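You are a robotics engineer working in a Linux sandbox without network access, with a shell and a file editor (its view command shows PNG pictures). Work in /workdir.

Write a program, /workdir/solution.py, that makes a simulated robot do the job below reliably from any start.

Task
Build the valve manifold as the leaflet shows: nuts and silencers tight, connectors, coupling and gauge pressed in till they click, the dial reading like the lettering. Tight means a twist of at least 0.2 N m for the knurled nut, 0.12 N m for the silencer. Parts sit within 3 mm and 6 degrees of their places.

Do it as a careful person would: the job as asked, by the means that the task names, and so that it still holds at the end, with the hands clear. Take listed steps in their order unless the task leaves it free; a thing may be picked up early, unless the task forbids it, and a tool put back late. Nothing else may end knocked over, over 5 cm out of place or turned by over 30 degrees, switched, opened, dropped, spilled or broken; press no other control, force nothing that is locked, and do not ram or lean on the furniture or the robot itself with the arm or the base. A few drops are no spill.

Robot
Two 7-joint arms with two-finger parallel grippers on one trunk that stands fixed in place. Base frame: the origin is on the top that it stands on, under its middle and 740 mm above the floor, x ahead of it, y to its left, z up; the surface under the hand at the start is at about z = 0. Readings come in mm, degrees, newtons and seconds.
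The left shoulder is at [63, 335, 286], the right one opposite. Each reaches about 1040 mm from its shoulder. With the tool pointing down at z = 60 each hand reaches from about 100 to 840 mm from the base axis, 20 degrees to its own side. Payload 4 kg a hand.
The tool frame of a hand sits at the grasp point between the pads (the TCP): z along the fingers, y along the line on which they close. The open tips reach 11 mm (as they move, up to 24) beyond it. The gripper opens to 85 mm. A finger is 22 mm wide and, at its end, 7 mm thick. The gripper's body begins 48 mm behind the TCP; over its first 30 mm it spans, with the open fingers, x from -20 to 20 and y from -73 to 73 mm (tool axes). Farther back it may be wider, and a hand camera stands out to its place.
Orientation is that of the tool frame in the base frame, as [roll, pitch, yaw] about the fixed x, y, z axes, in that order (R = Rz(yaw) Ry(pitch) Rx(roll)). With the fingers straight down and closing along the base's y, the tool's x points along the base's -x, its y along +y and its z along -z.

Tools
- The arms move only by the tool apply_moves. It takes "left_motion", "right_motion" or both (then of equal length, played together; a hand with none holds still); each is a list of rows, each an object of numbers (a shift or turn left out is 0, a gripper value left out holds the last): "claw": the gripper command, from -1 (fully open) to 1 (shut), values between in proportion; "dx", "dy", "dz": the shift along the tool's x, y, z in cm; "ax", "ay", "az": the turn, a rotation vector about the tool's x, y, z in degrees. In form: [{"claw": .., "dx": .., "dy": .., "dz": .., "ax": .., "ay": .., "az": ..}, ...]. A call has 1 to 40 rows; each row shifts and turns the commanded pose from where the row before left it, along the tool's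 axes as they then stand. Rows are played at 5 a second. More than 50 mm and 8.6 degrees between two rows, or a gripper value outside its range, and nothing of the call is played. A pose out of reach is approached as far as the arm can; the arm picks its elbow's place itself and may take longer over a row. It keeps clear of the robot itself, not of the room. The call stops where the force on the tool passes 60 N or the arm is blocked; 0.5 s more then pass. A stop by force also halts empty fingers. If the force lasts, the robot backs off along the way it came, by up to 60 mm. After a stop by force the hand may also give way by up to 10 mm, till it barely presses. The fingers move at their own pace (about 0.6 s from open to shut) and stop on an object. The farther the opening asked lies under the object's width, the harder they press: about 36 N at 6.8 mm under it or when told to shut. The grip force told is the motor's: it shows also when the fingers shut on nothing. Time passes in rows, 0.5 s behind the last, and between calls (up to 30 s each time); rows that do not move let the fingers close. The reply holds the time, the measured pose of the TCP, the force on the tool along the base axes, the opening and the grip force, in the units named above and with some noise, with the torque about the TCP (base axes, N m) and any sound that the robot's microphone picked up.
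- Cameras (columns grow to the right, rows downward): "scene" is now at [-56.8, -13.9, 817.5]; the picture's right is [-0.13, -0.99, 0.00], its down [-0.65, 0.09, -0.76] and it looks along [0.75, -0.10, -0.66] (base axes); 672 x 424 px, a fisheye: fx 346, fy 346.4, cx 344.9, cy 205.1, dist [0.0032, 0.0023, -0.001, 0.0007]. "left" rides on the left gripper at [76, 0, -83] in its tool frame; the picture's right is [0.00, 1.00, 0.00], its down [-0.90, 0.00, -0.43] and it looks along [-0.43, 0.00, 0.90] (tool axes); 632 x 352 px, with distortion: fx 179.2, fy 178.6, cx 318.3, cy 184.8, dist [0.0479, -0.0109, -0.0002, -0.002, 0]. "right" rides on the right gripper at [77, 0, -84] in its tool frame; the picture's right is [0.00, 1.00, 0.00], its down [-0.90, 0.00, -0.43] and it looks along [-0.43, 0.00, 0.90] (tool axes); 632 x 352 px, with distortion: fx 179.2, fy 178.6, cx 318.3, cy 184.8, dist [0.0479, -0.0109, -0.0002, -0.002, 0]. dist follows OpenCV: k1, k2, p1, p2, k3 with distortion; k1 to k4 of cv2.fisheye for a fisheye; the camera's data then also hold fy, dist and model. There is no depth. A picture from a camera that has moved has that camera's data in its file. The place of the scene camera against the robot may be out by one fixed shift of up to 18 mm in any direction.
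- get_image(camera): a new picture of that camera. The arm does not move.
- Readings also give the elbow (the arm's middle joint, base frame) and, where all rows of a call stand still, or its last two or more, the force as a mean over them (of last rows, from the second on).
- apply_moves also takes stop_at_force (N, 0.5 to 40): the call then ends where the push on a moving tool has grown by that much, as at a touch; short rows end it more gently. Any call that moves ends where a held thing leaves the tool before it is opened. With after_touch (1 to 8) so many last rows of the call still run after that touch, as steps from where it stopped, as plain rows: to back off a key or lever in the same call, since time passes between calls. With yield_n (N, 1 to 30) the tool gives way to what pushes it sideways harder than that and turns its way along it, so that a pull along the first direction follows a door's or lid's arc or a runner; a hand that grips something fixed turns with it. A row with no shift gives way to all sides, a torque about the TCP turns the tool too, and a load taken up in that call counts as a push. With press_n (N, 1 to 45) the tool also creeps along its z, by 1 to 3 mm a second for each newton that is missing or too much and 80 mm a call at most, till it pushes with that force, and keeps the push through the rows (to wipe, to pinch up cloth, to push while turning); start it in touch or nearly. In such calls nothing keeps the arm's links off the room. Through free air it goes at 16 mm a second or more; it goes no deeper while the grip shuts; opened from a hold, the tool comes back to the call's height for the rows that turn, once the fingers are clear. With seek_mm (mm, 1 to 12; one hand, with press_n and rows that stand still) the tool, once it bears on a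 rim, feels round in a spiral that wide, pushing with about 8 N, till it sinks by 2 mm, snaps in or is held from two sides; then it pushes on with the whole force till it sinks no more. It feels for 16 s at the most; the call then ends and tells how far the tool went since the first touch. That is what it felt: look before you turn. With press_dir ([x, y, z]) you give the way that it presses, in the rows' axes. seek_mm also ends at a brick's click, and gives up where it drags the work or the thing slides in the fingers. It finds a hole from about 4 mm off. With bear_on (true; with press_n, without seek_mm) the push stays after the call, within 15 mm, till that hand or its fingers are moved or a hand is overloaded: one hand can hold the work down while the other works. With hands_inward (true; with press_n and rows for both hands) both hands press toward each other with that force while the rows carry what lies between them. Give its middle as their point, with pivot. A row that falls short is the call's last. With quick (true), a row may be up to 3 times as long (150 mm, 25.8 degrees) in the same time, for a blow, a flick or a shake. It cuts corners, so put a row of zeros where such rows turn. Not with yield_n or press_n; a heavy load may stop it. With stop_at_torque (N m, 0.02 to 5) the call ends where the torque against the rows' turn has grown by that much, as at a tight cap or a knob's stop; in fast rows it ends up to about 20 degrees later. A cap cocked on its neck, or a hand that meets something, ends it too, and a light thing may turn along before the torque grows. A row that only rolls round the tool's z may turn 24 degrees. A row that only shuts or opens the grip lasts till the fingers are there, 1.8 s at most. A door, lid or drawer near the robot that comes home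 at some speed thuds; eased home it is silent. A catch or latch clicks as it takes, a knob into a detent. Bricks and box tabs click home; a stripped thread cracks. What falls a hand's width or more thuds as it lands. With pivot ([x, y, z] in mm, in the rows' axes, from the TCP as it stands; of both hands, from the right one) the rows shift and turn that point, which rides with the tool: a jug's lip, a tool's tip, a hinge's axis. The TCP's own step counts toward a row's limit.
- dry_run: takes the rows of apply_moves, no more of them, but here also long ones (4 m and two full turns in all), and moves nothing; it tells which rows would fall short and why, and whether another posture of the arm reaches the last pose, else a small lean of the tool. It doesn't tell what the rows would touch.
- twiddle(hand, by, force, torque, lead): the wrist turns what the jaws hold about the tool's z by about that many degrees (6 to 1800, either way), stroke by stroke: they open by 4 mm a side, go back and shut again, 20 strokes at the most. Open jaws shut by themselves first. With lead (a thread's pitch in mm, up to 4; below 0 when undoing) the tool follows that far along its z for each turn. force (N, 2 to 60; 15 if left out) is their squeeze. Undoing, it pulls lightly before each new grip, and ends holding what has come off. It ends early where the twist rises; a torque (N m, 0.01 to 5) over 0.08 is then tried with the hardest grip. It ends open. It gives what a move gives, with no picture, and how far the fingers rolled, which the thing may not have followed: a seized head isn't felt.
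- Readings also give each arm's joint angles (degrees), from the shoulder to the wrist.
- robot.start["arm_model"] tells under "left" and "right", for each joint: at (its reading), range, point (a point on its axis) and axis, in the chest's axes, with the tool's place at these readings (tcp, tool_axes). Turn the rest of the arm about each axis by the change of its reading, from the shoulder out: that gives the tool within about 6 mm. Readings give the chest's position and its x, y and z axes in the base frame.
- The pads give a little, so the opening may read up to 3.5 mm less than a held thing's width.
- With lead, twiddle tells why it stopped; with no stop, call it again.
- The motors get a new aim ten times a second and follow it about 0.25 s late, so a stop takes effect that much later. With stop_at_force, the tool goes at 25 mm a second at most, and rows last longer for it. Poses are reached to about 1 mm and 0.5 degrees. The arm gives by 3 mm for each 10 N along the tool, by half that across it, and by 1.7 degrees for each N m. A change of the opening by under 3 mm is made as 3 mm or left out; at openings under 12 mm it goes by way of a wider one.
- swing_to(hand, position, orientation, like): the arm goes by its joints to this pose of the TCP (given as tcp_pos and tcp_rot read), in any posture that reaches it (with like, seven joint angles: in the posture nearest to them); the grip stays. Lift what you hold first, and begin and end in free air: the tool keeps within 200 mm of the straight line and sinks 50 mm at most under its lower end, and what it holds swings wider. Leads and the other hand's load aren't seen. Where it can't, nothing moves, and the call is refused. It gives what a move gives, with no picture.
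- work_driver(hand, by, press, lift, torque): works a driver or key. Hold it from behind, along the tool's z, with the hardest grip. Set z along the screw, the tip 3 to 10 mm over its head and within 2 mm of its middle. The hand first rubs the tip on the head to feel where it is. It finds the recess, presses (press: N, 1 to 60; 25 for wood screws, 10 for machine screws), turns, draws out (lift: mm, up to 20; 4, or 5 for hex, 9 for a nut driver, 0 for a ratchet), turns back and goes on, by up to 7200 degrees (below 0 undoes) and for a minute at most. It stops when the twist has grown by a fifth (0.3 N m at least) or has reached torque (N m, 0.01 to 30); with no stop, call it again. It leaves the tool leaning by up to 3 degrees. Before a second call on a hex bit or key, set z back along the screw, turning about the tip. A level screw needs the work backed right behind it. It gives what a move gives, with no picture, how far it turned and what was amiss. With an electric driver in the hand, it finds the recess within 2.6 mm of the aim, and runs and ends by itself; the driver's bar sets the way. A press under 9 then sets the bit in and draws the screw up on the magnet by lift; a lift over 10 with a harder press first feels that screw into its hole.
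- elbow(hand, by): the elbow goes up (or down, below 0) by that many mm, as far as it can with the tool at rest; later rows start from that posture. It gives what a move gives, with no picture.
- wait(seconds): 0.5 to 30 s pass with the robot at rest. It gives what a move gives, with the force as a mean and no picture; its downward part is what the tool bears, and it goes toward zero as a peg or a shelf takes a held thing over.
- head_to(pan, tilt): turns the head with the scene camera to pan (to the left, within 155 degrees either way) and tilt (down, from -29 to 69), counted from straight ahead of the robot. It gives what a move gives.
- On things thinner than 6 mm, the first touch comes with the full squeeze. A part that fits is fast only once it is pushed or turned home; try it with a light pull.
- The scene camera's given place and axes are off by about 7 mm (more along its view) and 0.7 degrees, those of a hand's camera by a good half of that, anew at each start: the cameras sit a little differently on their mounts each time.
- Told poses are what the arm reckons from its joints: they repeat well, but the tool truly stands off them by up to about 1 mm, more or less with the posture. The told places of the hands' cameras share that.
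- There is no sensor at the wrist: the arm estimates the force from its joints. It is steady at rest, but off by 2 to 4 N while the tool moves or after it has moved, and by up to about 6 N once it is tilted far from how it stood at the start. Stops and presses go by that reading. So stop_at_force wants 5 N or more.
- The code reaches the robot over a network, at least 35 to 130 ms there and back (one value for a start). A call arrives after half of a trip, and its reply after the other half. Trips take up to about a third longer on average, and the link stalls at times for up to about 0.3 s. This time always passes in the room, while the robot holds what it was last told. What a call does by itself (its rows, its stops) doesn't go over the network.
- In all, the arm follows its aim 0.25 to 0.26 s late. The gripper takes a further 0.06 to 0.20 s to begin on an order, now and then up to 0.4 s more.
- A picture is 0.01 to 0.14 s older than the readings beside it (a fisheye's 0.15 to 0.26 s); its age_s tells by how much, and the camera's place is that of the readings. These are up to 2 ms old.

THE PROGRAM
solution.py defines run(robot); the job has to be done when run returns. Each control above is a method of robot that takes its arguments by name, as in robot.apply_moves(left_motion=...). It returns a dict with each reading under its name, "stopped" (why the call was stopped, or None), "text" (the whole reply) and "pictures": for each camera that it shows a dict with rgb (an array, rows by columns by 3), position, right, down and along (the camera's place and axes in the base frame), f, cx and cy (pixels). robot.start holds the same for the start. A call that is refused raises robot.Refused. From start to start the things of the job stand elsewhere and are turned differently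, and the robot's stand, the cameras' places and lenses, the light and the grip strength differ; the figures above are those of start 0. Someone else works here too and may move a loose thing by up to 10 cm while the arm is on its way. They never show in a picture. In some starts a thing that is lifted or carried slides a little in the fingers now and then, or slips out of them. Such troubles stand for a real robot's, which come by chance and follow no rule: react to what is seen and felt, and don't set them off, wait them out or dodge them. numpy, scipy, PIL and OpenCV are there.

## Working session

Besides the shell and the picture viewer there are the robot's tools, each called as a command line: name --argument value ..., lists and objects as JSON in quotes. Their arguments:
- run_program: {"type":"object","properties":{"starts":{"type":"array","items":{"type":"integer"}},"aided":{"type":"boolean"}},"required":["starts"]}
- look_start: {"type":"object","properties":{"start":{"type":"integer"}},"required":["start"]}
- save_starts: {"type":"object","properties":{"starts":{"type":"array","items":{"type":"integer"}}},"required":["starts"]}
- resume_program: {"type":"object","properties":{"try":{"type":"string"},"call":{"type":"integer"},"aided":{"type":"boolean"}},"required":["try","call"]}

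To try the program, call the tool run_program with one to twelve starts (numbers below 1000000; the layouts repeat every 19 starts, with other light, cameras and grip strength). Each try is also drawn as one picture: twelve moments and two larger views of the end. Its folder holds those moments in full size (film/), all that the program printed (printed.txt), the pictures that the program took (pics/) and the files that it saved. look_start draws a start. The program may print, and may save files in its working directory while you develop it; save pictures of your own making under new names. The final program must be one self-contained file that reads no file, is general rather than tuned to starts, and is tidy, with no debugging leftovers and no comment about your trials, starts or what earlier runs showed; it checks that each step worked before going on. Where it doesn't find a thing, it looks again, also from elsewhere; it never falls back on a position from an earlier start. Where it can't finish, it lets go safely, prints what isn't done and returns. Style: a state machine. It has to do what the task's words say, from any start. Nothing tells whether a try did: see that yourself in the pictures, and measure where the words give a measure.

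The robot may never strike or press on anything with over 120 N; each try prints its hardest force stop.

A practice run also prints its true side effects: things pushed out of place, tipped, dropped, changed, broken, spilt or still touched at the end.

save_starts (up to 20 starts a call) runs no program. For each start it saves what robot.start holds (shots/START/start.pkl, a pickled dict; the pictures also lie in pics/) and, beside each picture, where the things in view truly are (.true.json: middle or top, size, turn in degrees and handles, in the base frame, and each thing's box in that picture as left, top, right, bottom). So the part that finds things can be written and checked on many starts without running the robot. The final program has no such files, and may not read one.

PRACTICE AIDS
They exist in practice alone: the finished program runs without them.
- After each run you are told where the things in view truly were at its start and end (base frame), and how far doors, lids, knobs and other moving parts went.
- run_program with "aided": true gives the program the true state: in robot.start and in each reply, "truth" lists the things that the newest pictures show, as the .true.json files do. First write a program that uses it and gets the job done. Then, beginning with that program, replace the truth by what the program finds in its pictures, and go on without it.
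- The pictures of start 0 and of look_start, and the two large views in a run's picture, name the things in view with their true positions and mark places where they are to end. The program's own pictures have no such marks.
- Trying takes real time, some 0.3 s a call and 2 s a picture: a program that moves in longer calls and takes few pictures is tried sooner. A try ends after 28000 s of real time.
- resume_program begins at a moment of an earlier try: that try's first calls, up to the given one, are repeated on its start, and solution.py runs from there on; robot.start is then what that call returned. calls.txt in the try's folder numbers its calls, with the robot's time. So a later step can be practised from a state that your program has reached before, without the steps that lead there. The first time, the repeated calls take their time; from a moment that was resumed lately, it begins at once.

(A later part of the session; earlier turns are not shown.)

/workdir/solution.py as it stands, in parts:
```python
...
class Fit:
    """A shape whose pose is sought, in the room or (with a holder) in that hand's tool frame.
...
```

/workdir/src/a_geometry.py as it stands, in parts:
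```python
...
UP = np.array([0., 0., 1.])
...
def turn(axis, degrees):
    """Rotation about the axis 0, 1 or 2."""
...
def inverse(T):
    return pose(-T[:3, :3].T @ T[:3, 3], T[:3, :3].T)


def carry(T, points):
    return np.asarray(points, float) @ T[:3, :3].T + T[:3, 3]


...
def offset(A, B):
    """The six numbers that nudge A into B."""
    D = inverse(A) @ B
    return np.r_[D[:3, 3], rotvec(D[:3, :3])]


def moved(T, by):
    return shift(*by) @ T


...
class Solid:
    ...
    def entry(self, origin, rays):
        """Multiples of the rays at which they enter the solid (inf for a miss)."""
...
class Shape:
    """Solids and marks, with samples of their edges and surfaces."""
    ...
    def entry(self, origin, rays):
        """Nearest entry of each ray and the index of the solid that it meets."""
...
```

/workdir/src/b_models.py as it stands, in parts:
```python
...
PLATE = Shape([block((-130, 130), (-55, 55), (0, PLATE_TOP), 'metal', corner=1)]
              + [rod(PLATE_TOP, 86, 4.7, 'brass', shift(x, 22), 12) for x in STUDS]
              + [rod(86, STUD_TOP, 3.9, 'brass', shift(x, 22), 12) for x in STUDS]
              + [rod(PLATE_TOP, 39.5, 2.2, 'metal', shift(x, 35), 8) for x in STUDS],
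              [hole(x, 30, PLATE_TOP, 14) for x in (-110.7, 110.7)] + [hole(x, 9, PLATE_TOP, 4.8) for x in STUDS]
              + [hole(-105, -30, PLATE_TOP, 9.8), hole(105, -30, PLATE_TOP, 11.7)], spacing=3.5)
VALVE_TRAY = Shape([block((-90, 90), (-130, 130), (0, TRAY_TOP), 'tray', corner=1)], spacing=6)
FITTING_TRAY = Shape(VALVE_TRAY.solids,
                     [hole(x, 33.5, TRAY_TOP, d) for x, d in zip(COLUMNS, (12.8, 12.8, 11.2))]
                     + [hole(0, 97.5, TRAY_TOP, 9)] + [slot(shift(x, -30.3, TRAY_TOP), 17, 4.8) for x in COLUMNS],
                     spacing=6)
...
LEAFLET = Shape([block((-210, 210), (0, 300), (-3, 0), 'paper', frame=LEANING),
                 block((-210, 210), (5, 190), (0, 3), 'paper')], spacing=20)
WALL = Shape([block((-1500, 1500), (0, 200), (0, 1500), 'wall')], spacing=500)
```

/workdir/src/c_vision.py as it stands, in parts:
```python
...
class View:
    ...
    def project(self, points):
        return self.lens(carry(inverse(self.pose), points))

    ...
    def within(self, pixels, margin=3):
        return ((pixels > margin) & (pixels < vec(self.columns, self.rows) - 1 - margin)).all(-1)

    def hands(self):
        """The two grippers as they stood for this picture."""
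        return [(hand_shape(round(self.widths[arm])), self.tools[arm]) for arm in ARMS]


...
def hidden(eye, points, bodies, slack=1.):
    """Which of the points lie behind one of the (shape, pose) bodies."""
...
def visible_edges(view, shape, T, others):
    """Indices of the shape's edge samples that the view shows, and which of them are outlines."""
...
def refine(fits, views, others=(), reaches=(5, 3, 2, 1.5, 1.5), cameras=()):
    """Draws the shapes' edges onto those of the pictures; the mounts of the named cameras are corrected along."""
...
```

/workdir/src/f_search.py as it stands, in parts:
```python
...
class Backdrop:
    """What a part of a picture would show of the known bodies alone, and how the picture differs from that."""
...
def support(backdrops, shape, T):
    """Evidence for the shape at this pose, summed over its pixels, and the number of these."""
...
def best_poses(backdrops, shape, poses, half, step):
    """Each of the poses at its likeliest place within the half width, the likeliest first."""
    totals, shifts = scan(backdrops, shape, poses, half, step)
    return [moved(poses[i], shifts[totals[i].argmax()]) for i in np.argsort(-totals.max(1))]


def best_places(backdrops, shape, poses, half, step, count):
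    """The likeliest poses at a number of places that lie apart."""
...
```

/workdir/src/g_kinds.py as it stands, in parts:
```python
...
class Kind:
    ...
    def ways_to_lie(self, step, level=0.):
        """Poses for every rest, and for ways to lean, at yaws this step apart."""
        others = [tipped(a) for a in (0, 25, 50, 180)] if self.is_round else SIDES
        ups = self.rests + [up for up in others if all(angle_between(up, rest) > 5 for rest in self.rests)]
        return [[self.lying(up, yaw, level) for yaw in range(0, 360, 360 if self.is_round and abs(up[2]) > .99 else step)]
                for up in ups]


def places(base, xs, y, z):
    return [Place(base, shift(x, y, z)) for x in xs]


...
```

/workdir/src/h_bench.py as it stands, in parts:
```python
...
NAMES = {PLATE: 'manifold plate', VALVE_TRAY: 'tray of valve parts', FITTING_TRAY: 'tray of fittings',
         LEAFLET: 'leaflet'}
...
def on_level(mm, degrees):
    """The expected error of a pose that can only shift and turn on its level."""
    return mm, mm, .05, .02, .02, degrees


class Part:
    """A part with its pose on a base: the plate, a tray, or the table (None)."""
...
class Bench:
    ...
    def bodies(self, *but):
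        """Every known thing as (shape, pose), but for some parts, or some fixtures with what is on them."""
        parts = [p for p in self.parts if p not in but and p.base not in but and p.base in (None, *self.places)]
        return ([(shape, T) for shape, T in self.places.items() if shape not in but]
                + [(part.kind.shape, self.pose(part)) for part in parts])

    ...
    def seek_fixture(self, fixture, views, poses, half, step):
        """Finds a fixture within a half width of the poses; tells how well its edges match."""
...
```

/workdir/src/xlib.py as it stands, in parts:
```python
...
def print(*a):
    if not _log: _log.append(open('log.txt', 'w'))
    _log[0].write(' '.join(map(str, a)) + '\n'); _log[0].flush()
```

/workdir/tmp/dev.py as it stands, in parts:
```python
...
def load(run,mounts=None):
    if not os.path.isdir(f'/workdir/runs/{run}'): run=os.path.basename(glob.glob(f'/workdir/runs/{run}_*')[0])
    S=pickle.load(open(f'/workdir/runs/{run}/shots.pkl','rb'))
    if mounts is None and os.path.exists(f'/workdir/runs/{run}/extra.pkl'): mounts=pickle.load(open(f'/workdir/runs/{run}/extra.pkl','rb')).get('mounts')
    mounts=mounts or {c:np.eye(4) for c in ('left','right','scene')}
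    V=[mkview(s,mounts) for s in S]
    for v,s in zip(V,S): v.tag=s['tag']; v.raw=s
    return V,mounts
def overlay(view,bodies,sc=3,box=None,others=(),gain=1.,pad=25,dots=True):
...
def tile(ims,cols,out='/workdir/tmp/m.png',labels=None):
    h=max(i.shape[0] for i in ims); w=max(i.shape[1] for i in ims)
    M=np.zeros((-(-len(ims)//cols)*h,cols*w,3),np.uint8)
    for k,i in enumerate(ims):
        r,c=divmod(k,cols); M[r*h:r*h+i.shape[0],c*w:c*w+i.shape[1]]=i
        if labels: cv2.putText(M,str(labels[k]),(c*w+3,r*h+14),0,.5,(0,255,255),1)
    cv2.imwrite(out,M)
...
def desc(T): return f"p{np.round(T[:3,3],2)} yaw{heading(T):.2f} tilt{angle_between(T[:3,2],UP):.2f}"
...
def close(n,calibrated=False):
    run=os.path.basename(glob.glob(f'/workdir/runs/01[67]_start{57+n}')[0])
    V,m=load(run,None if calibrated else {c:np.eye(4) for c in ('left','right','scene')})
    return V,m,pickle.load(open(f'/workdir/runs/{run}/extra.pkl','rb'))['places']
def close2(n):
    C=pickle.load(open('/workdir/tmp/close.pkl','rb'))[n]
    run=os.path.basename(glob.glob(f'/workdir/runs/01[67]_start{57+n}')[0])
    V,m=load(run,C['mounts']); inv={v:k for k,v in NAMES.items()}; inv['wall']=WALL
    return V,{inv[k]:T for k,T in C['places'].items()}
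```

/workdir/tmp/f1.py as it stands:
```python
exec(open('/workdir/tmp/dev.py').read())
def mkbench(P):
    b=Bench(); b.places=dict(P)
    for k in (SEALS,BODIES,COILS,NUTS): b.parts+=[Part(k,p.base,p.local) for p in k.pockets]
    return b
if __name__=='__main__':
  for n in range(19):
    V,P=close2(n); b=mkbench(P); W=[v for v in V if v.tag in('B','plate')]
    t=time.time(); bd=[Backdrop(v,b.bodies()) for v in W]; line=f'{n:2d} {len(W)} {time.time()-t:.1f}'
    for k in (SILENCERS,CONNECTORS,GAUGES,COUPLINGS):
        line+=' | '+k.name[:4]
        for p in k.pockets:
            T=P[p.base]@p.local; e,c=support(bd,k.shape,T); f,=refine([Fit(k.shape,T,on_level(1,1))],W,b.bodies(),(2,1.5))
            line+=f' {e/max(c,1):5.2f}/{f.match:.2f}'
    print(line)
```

```bash
cd /workdir; cat > tmp/f2.py <<'EOF'
exec(open('/workdir/tmp/f1.py').read().split("if __name__")[0])
def cube(point,half): return point+half*np.array(list(itertools.product((-1,1),repeat=3)))
def level_at(b,point):
    t=[shape.solids[0].entry(carry(inverse(T),(*point[:2],500)),-UP[None])[0] for shape,T in b.places.items() if shape in (PLATE,VALVE_TRAY,FITTING_TRAY)]
    return max(500-min(t),0)
def identify(b,kind,views,point,others):
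    views=[v for v in views if v.within(v.project(point[None]),10)[0] and not hidden(v.eye,point[None]+(0,0,8),others+v.hands())[0]]
    views=sorted(views,key=lambda v:np.linalg.norm(v.eye-point))[:4]
    if not views: return []
    bd=[Backdrop(v,others,cube(point,70)) for v in views]
    out=[]
    for level in {0,level_at(b,point)}:
      for poses in kind.ways_to_lie(15,level):
        poses=[moved(T,(*point[:2],0)) for T in poses]
        for T in best_poses(bd,kind.shape,poses,14,2)[:1]:
            f,=refine([Fit(kind.shape,T,on_level(3,8))],views,others,(3,2,1.5,1.5))
            e,c=support(bd,kind.shape,f.pose); out.append((e,c,f.match,f.seen,f.pose))
    return sorted(out,key=lambda o:-o[0]),views
if __name__=='__main__':
  ims=[];lab=[]
  for n in map(int,sys.argv[1:]):
    V,P=close2(n); b=mkbench(P); W=[v for v in V if v.tag in('B','plate')]
    t=time.time(); bd=[Backdrop(v,b.bodies()) for v in W]; missing=[]
    for k in (GAUGES,CONNECTORS,SILENCERS,COUPLINGS):
        for p in k.pockets:
            T=P[p.base]@p.local; e,c=support(bd,k.shape,T)
            if e/max(c,1)>-.6: b.parts.append(Part(k,p.base,p.local))
            else: missing.append(k)
    for k in dict.fromkeys(missing):
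        t=time.time(); bd=[Backdrop(v,b.bodies()) for v in W]
        poses=[moved(T,(*P[FITTING_TRAY][:2,3],0)) for ps in k.ways_to_lie(45) for T in ps]
        cands=best_places(bd,k.shape,poses,260,4,missing.count(k)+2); t1=time.time()-t; res=[]
        for T in cands:
            r=identify(b,k,W,carry(T,k.shape.middle),b.bodies())
            if r: res.append((r[0][0],r[0],r[1]))
        res.sort(key=lambda r:-r[0][0]/r[0][1]-2*r[0][2])
        print(n,k.name,missing.count(k),round(t1,1),round(time.time()-t,1))
        for i,(o,alls,views) in enumerate(res):
            print('    ','*' if i<missing.count(k) else ' ',carry(inverse(P[FITTING_TRAY]),carry(o[4],k.shape.middle)).round(0),' | '.join(f'{a[0]:.0f} {a[0]/max(a[1],1):.2f} m{a[2]:.2f} up{a[4][2,:3].round(1)}' for a in alls[:2 if i<missing.count(k) else 1]))
            if i<missing.count(k):
                b.parts.append(Part(k,None,o[4])); ims.append(overlay(views[0],[(k.shape,o[4])],230,'auto',pad=8,gain=1.3)); lab.append(f'{n} {k.name}')
  tile(ims,8,labels=lab)
EOF
python tmp/f2.py 0 1 2 3 4 5 6 7 8
```

```text
0 connector 2 2.6 6.3
     * [108.  49.  12.] 1954 1.92 m0.73 up[ 1.  0. -0.] | 1932 1.90 m0.66 up[-1.  0. -0.]
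     * [  -9. -152.   12.] 2160 1.79 m0.70 up[ 1. -0. -0.] | 2093 1.73 m0.58 up[-1.  0. -0.]
       [-236.  178.   18.] 1353 1.06 m0.39 up[-0. -0.  1.]
       [-231.  176.   18.] 1284 1.01 m0.30 up[-0.  0.  1.]
0 silencer 2 1.9 2.7
     * [ 58. 180.  11.] 1356 1.83 m0.79 up[-0.   1.  -0.2] | 913 1.40 m0.64 up[0.  0.8 0.6]
     * [-89. 140.  11.] 1552 1.73 m0.78 up[-0.   1.  -0.2] | 1141 1.29 m0.57 up[0.  0.8 0.6]
0 coupling 1 1.9 2.5
     * [154. -88.   9.] 380 1.33 m0.86 up[-0.  1.  0.] | 169 0.61 m0.43 up[0.  0.8 0.6]
       [-217.  176.    9.] 163 0.26 m0.38 up[ 0.  1. -0.]
1 gauge 1 2.2 2.9
     * [-41. 137.  20.] 3037 2.24 m0.88 up[-0. -0.  1.] | 2710 2.04 m0.58 up[0.  0.4 0.9]
       [-225.  248.   20.] 281 1.47 m0.44 up[ 0.  1. -0.]
       [-239.  268.   20.] 290 1.62 m0.32 up[ 0. -0. -1.]
1 silencer 2 1.9 2.6
     * [-169.  -43.   11.] 1935 1.91 m0.74 up[-0.   1.  -0.2] | 1143 1.18 m0.39 up[-0.   0.8  0.6]
     * [104. -63.  11.] 808 1.61 m0.74 up[ 0.   1.  -0.2] | 714 1.60 m0.54 up[0.  0.8 0.6]
1 coupling 1 2.0 2.5
     * [-221.  256.   16.] 131 1.59 m0.48 up[0.  0.8 0.6] | 118 1.53 m0.34 up[-0.  1.  0.]
       [-198.  120.    9.] 490 0.81 m0.82 up[0. 1. 0.]
2 connector 1 2.8 5.7
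     * [-114.   -4.   12.] 1666 1.56 m0.81 up[ 1. -0.  0.] | 1577 1.51 m0.81 up[-1. -0.  0.]
       [-174.  196.   19.] 719 0.83 m0.37 up[0. 1. 0.]
       [-158.  193.   19.] 690 0.79 m0.31 up[ 0.  1. -0.]
2 silencer 2 2.0 2.9
     * [  25. -179.   11.] 1240 1.71 m0.79 up[ 0.   1.  -0.2] | 602 0.82 m0.48 up[-0.   0.8  0.6]
     * [-100.   95.   11.] 1052 1.59 m0.83 up[-0.   1.  -0.2] | 295 0.43 m0.52 up[-0.   0.8  0.6]
2 coupling 1 2.1 2.4
     * [120. -90.   9.] 576 1.16 m0.63 up[-0.  1.  0.] | 258 0.62 m0.61 up[0.  0.8 0.6]
3 gauge 1 2.4 4.2
     * [-132.  197.   20.] 1983 1.59 m0.35 up[-0.   0.4  0.9] | 1626 1.26 m0.29 up[-0.  0.  1.]
       [-177.  194.   20.] 1999 1.41 m0.32 up[-0.   0.4  0.9]
       [-170.  197.   16.] 2027 1.50 m0.27 up[-0.   0.8  0.6]
3 connector 1 2.8 5.6
     * [-185.  203.   12.] 2187 2.16 m0.39 up[ 1.  0. -0.] | 2119 1.99 m0.31 up[-0.  0.  1.]
       [-219.  203.   12.] 1911 1.93 m0.40 up[-1.  0.  0.]
       [-171.  191.   18.] 2112 2.01 m0.33 up[-0. -0.  1.]
3 silencer 1 2.0 2.9
     * [-106.   94.   11.] 743 1.27 m0.61 up[ 0.   1.  -0.2] | 741 1.29 m0.52 up[-0.   0.4  0.9]
       [ 72. 158.  22.] 281 0.54 m0.55 up[0.  0.4 0.9]
4 connector 1 2.8 4.4
     * [-110.   89.   12.] 2050 1.88 m0.58 up[ 1.  0. -0.] | 2017 1.85 m0.66 up[-1.  0.  0.]
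       [ 153. -158.   19.] 950 1.99 m0.22 up[0. 1. 0.]
       [ -18. -387.   18.] 444 2.19 m0.05 up[-0. -0.  1.]
4 silencer 1 2.2 2.6
     * [103.  40.  11.] 1336 2.04 m0.72 up[-0.   1.  -0.2] | 979 1.36 m0.48 up[0.  0.8 0.6]
4 coupling 1 2.2 3.0
     * [ -66. -150.    9.] 733 1.18 m0.80 up[-0.  1.  0.] | 294 0.68 m0.35 up[ 0.  0. -1.]
       [ 153. -165.   19.] 175 1.20 m0.28 up[ 0.  0. -1.]
       [ 147. -139.   19.] 161 0.89 m0.20 up[ 0. -0. -1.]
5 gauge 1 2.4 4.2
     * [-153.  198.   20.] 2161 1.71 m0.30 up[-0.   0.4  0.9] | 2136 1.67 m0.20 up[-0.   0.8  0.6]
       [-173.  194.   16.] 2120 1.50 m0.26 up[0.  0.8 0.6]
       [-197.  194.   16.] 1968 1.41 m0.24 up[-0.   0.8  0.6]
5 connector 2 2.5 5.3
     * [-207.  205.   12.] 2372 2.27 m0.36 up[1. 0. 0.] | 2318 2.24 m0.35 up[-1. -0. -0.]
     * [-227.  205.   12.] 2234 2.16 m0.34 up[ 1. -0. -0.] | 2182 2.13 m0.31 up[-1. -0. -0.]
       [-195.  202.   12.] 2130 2.13 m0.26 up[1. 0. 0.]
5 coupling 1 1.9 2.8
     * [-177.  197.    9.] 332 1.19 m0.24 up[-0.  1.  0.] | 290 1.36 m0.25 up[-0.   0.8  0.6]
       [-127.  202.    9.] 328 1.28 m0.13 up[0. 1. 0.]
       [ 18. 179.  19.] 292 0.64 m0.35 up[ 0. -0. -1.]
6 gauge 1 1.9 3.2
     * [-105.  110.   20.] 1152 0.67 m0.27 up[-0.   0.4  0.9] | 1088 0.63 m0.28 up[-0.  0.  1.]
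       [135. 134.  16.] 353 0.44 m0.34 up[-0.   0.8  0.6]
       [   4. -378.   20.] 156 0.65 m0.15 up[-0.   0.4  0.9]
6 connector 2 2.2 4.2
     * [ 163. -118.   19.] 308 1.13 m0.37 up[ 0.  1. -0.] | 293 0.93 m0.35 up[-0. -0.  1.]
     * [131. -19.  19.] 268 0.56 m0.62 up[-0. -1.  0.] | 257 0.51 m0.52 up[-1. -0. -0.]
       [   3. -379.   19.] 216 1.31 m0.20 up[ 0.  1. -0.]
6 coupling 1 1.8 2.4
     * [-31. 182.   9.] 459 0.80 m0.54 up[-0.  1.  0.] | 94 0.19 m0.32 up[0.  0.8 0.6]
       [147. 135.  19.] 107 0.34 m0.33 up[ 0.  0. -1.]
7 gauge 1 2.6 4.4
     * [100. 102.  20.] 3424 2.04 m0.55 up[-0. -0.  1.] | 3088 1.89 m0.55 up[0.  0.4 0.9]
       [-222. -259.   20.] 330 0.52 m0.39 up[-0.  0.  1.]
       [ 14. 166.  16.] 481 0.43 m0.41 up[0.  0.8 0.6]
7 connector 1 2.9 4.6
     * [ 10. 171.  12.] 1509 1.86 m0.84 up[1. 0. 0.] | 1429 1.77 m0.73 up[-1.  0.  0.]
       [-219. -275.   19.] 689 2.07 m0.37 up[ 0.  1. -0.]
7 silencer 1 2.2 2.7
     * [-72. 146.  11.] 938 1.30 m0.82 up[-0.   1.  -0.2] | 654 1.01 m0.59 up[-0.   0.8  0.6]
8 connector 1 3.1 6.1
     * [-91. 175.  19.] 2500 2.20 m0.41 up[0. 1. 0.] | 2450 2.07 m0.31 up[-0.  0.  1.]
       [-86. 224.  12.] 1978 2.07 m0.24 up[-1.  0.  0.]
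       [-170.  189.   12.] 1920 1.81 m0.31 up[ 1. -0.  0.]
8 silencer 1 2.1 2.5
     * [107.  65.  11.] 971 1.92 m0.79 up[ 0.   1.  -0.2] | 735 1.39 m0.57 up[0.  0.8 0.6]
8 coupling 1 2.3 3.5
     * [  19. -142.   19.] 519 1.48 m0.32 up[ 0. -0. -1.] | 518 1.13 m0.35 up[-0.  1.  0.]
       [-123.  182.    9.] 470 1.08 m0.27 up[-0.  1. -0.]
       [-173.  184.    9.] 356 0.68 m0.33 up[-0.  1. -0.]
```

View /workdir/tmp/m.png

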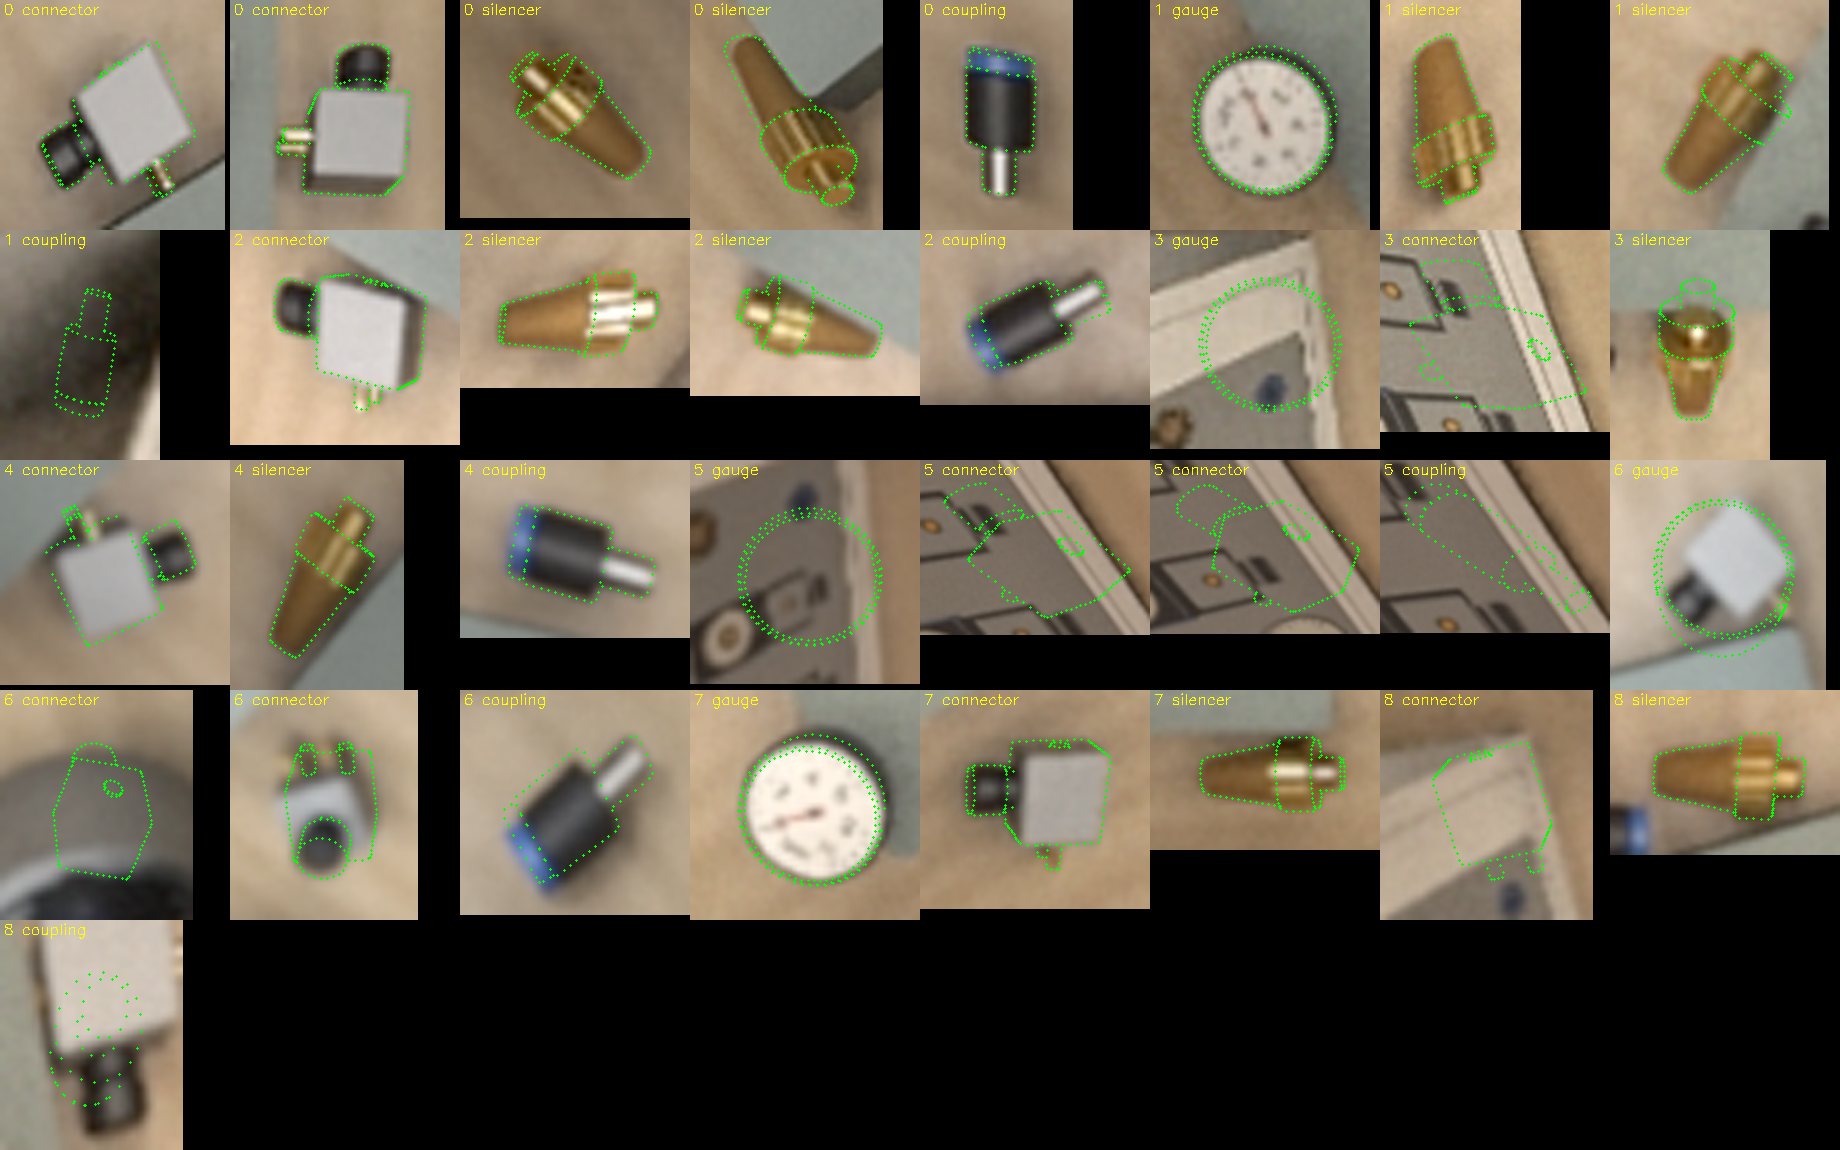

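```bash
cd /workdir; cat > tmp/f3.py <<'EOF'
exec(open('/workdir/tmp/f1.py').read().split("if __name__")[0])
ims=[]
C=pickle.load(open('/workdir/tmp/close.pkl','rb'))
for n in range(19):
    V,P=close2(n); b=mkbench(P); W=[v for v in V if v.tag in('B','plate')]
    T=P[LEAFLET]; t=time.time()
    m=b.seek_fixture(LEAFLET,W,[T@turn(2,a) for a in range(-6,7,3)],60,6)
    mA=b.seek_fixture(VALVE_TRAY,W,[P[VALVE_TRAY]@turn(2,a) for a in range(-6,7,3)],60,6)
    print(n,round(m,2),offset(T,b.places[LEAFLET])[[0,1,5]],desc(b.places[LEAFLET]),'A',round(mA,2),offset(P[VALVE_TRAY],b.places[VALVE_TRAY])[[0,1,5]],round(time.time()-t,1))
    v=max(W,key=lambda v:len(visible_edges(v,LEAFLET,b.places[LEAFLET],v.hands())[0]))
    ims.append(overlay(v,[(Shape(LEAFLET.solids,spacing=5),b.places[LEAFLET])],.75))
    C[n]['places']['wall']=b.places[LEAFLET]@inverse(T)@P[WALL]; C[n]['places']['leaflet']=b.places[LEAFLET]
    if mA>.5: C[n]['places'][NAMES[VALVE_TRAY]]=b.places[VALVE_TRAY]
tile(ims,4,labels=range(19))
pickle.dump(C,open('/workdir/tmp/close_b.pkl','wb'))
EOF
python tmp/f3.py
```

```text
0 0.8 [-15.66 -18.28  -2.22] p[498.41 -11.91  -0.  ] yaw-90.60 tilt0.00 A 0.71 [-13.74  -4.86   0.22] 3.5
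1 0.67 [-1.03 -2.18 -1.53] p[454.72  40.64   0.  ] yaw-94.16 tilt0.00 A 0.83 [ 7.23  4.13 -0.47] 3.5
2 0.92 [  4.43 -13.19  -2.59] p[507.12  21.32   0.  ] yaw-87.55 tilt0.00 A 0.85 [20.24 -0.08 -0.72] 3.4
3 0.85 [  0.79 -30.57  -3.19] p[ 508.73 -188.      0.01] yaw-90.33 tilt0.00 A 0.86 [  3.64 -22.     0.22] 3.5
4 0.88 [ 20.47 -30.92  -1.75] p[664.16 229.93   0.  ] yaw-140.62 tilt0.00 A 0.73 [ 20.82 -19.16  -3.65] 3.6
5 0.89 [ 15.58 -46.01  -0.69] p[460.29  42.7    0.01] yaw-91.13 tilt0.00 A 0.83 [ 17.18 -28.19   0.07] 3.5
6 0.61 [ 6.14 -8.97 -0.81] p[562.98 122.3   -0.  ] yaw-138.81 tilt0.00 A 0.68 [ 5.61 -9.79  1.13] 2.8
7 0.75 [16.37 10.04  0.29] p[464.72 113.28   0.02] yaw-87.06 tilt0.00 A 0.85 [18.84 12.37 -0.  ] 3.4
8 0.87 [ 29.52 -32.62   0.  ] p[555.94 124.94   0.01] yaw-139.35 tilt0.01 A 0.86 [ 37.76 -25.86   1.46] 3.7
9 0.87 [ -0.07 -19.3   -2.77] p[ 491.98 -161.38    0.03] yaw-93.87 tilt0.01 A 0.85 [ 5.78 -2.85  0.04] 3.0
10 0.91 [ -8.36 -21.09  -0.12] p[528.59 112.05   0.02] yaw-131.54 tilt0.01 A 0.88 [ -2.9  -22.18   0.73] 3.5
11 0.77 [ 9.92  0.49 -0.8 ] p[603.78 166.96   0.01] yaw-129.05 tilt0.00 A 0.87 [16.02  5.46 -0.89] 3.4
12 0.73 [-0.2  -9.38 -2.07] p[680.87 229.98   0.  ] yaw-139.57 tilt0.00 A 0.87 [ 7.46 -4.41 -0.1 ] 3.6
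13 0.96 [18.09 -4.31 -0.99] p[553.   103.45   0.  ] yaw-132.95 tilt0.00 A 0.88 [24.07  9.4   0.53] 3.7
14 0.95 [ 0.26 -8.95 -2.2 ] p[500.67 -50.     0.01] yaw-94.25 tilt0.00 A 0.68 [  2.65 -10.58  -0.44] 3.6
15 0.71 [ 16.78 -36.93  -2.73] p[536.62 134.97   0.  ] yaw-135.17 tilt0.00 A 0.92 [ 39.22 -29.1   -0.44] 3.7
16 0.94 [ 1.88 -1.49 -2.42] p[517.42  49.28   0.01] yaw-87.76 tilt0.01 A 0.81 [11.06 13.76 -1.83] 3.5
17 0.9 [-11.73  -7.69  -0.03] p[469.51  43.31   0.01] yaw-87.24 tilt0.00 A 0.87 [-3.14 -3.    1.44] 3.2
18 0.94 [  4.01 -29.46  -1.  ] p[572.86 125.63   0.01] yaw-138.20 tilt0.00 A 0.72 [ 19.88 -21.73   0.76] 3.7
```

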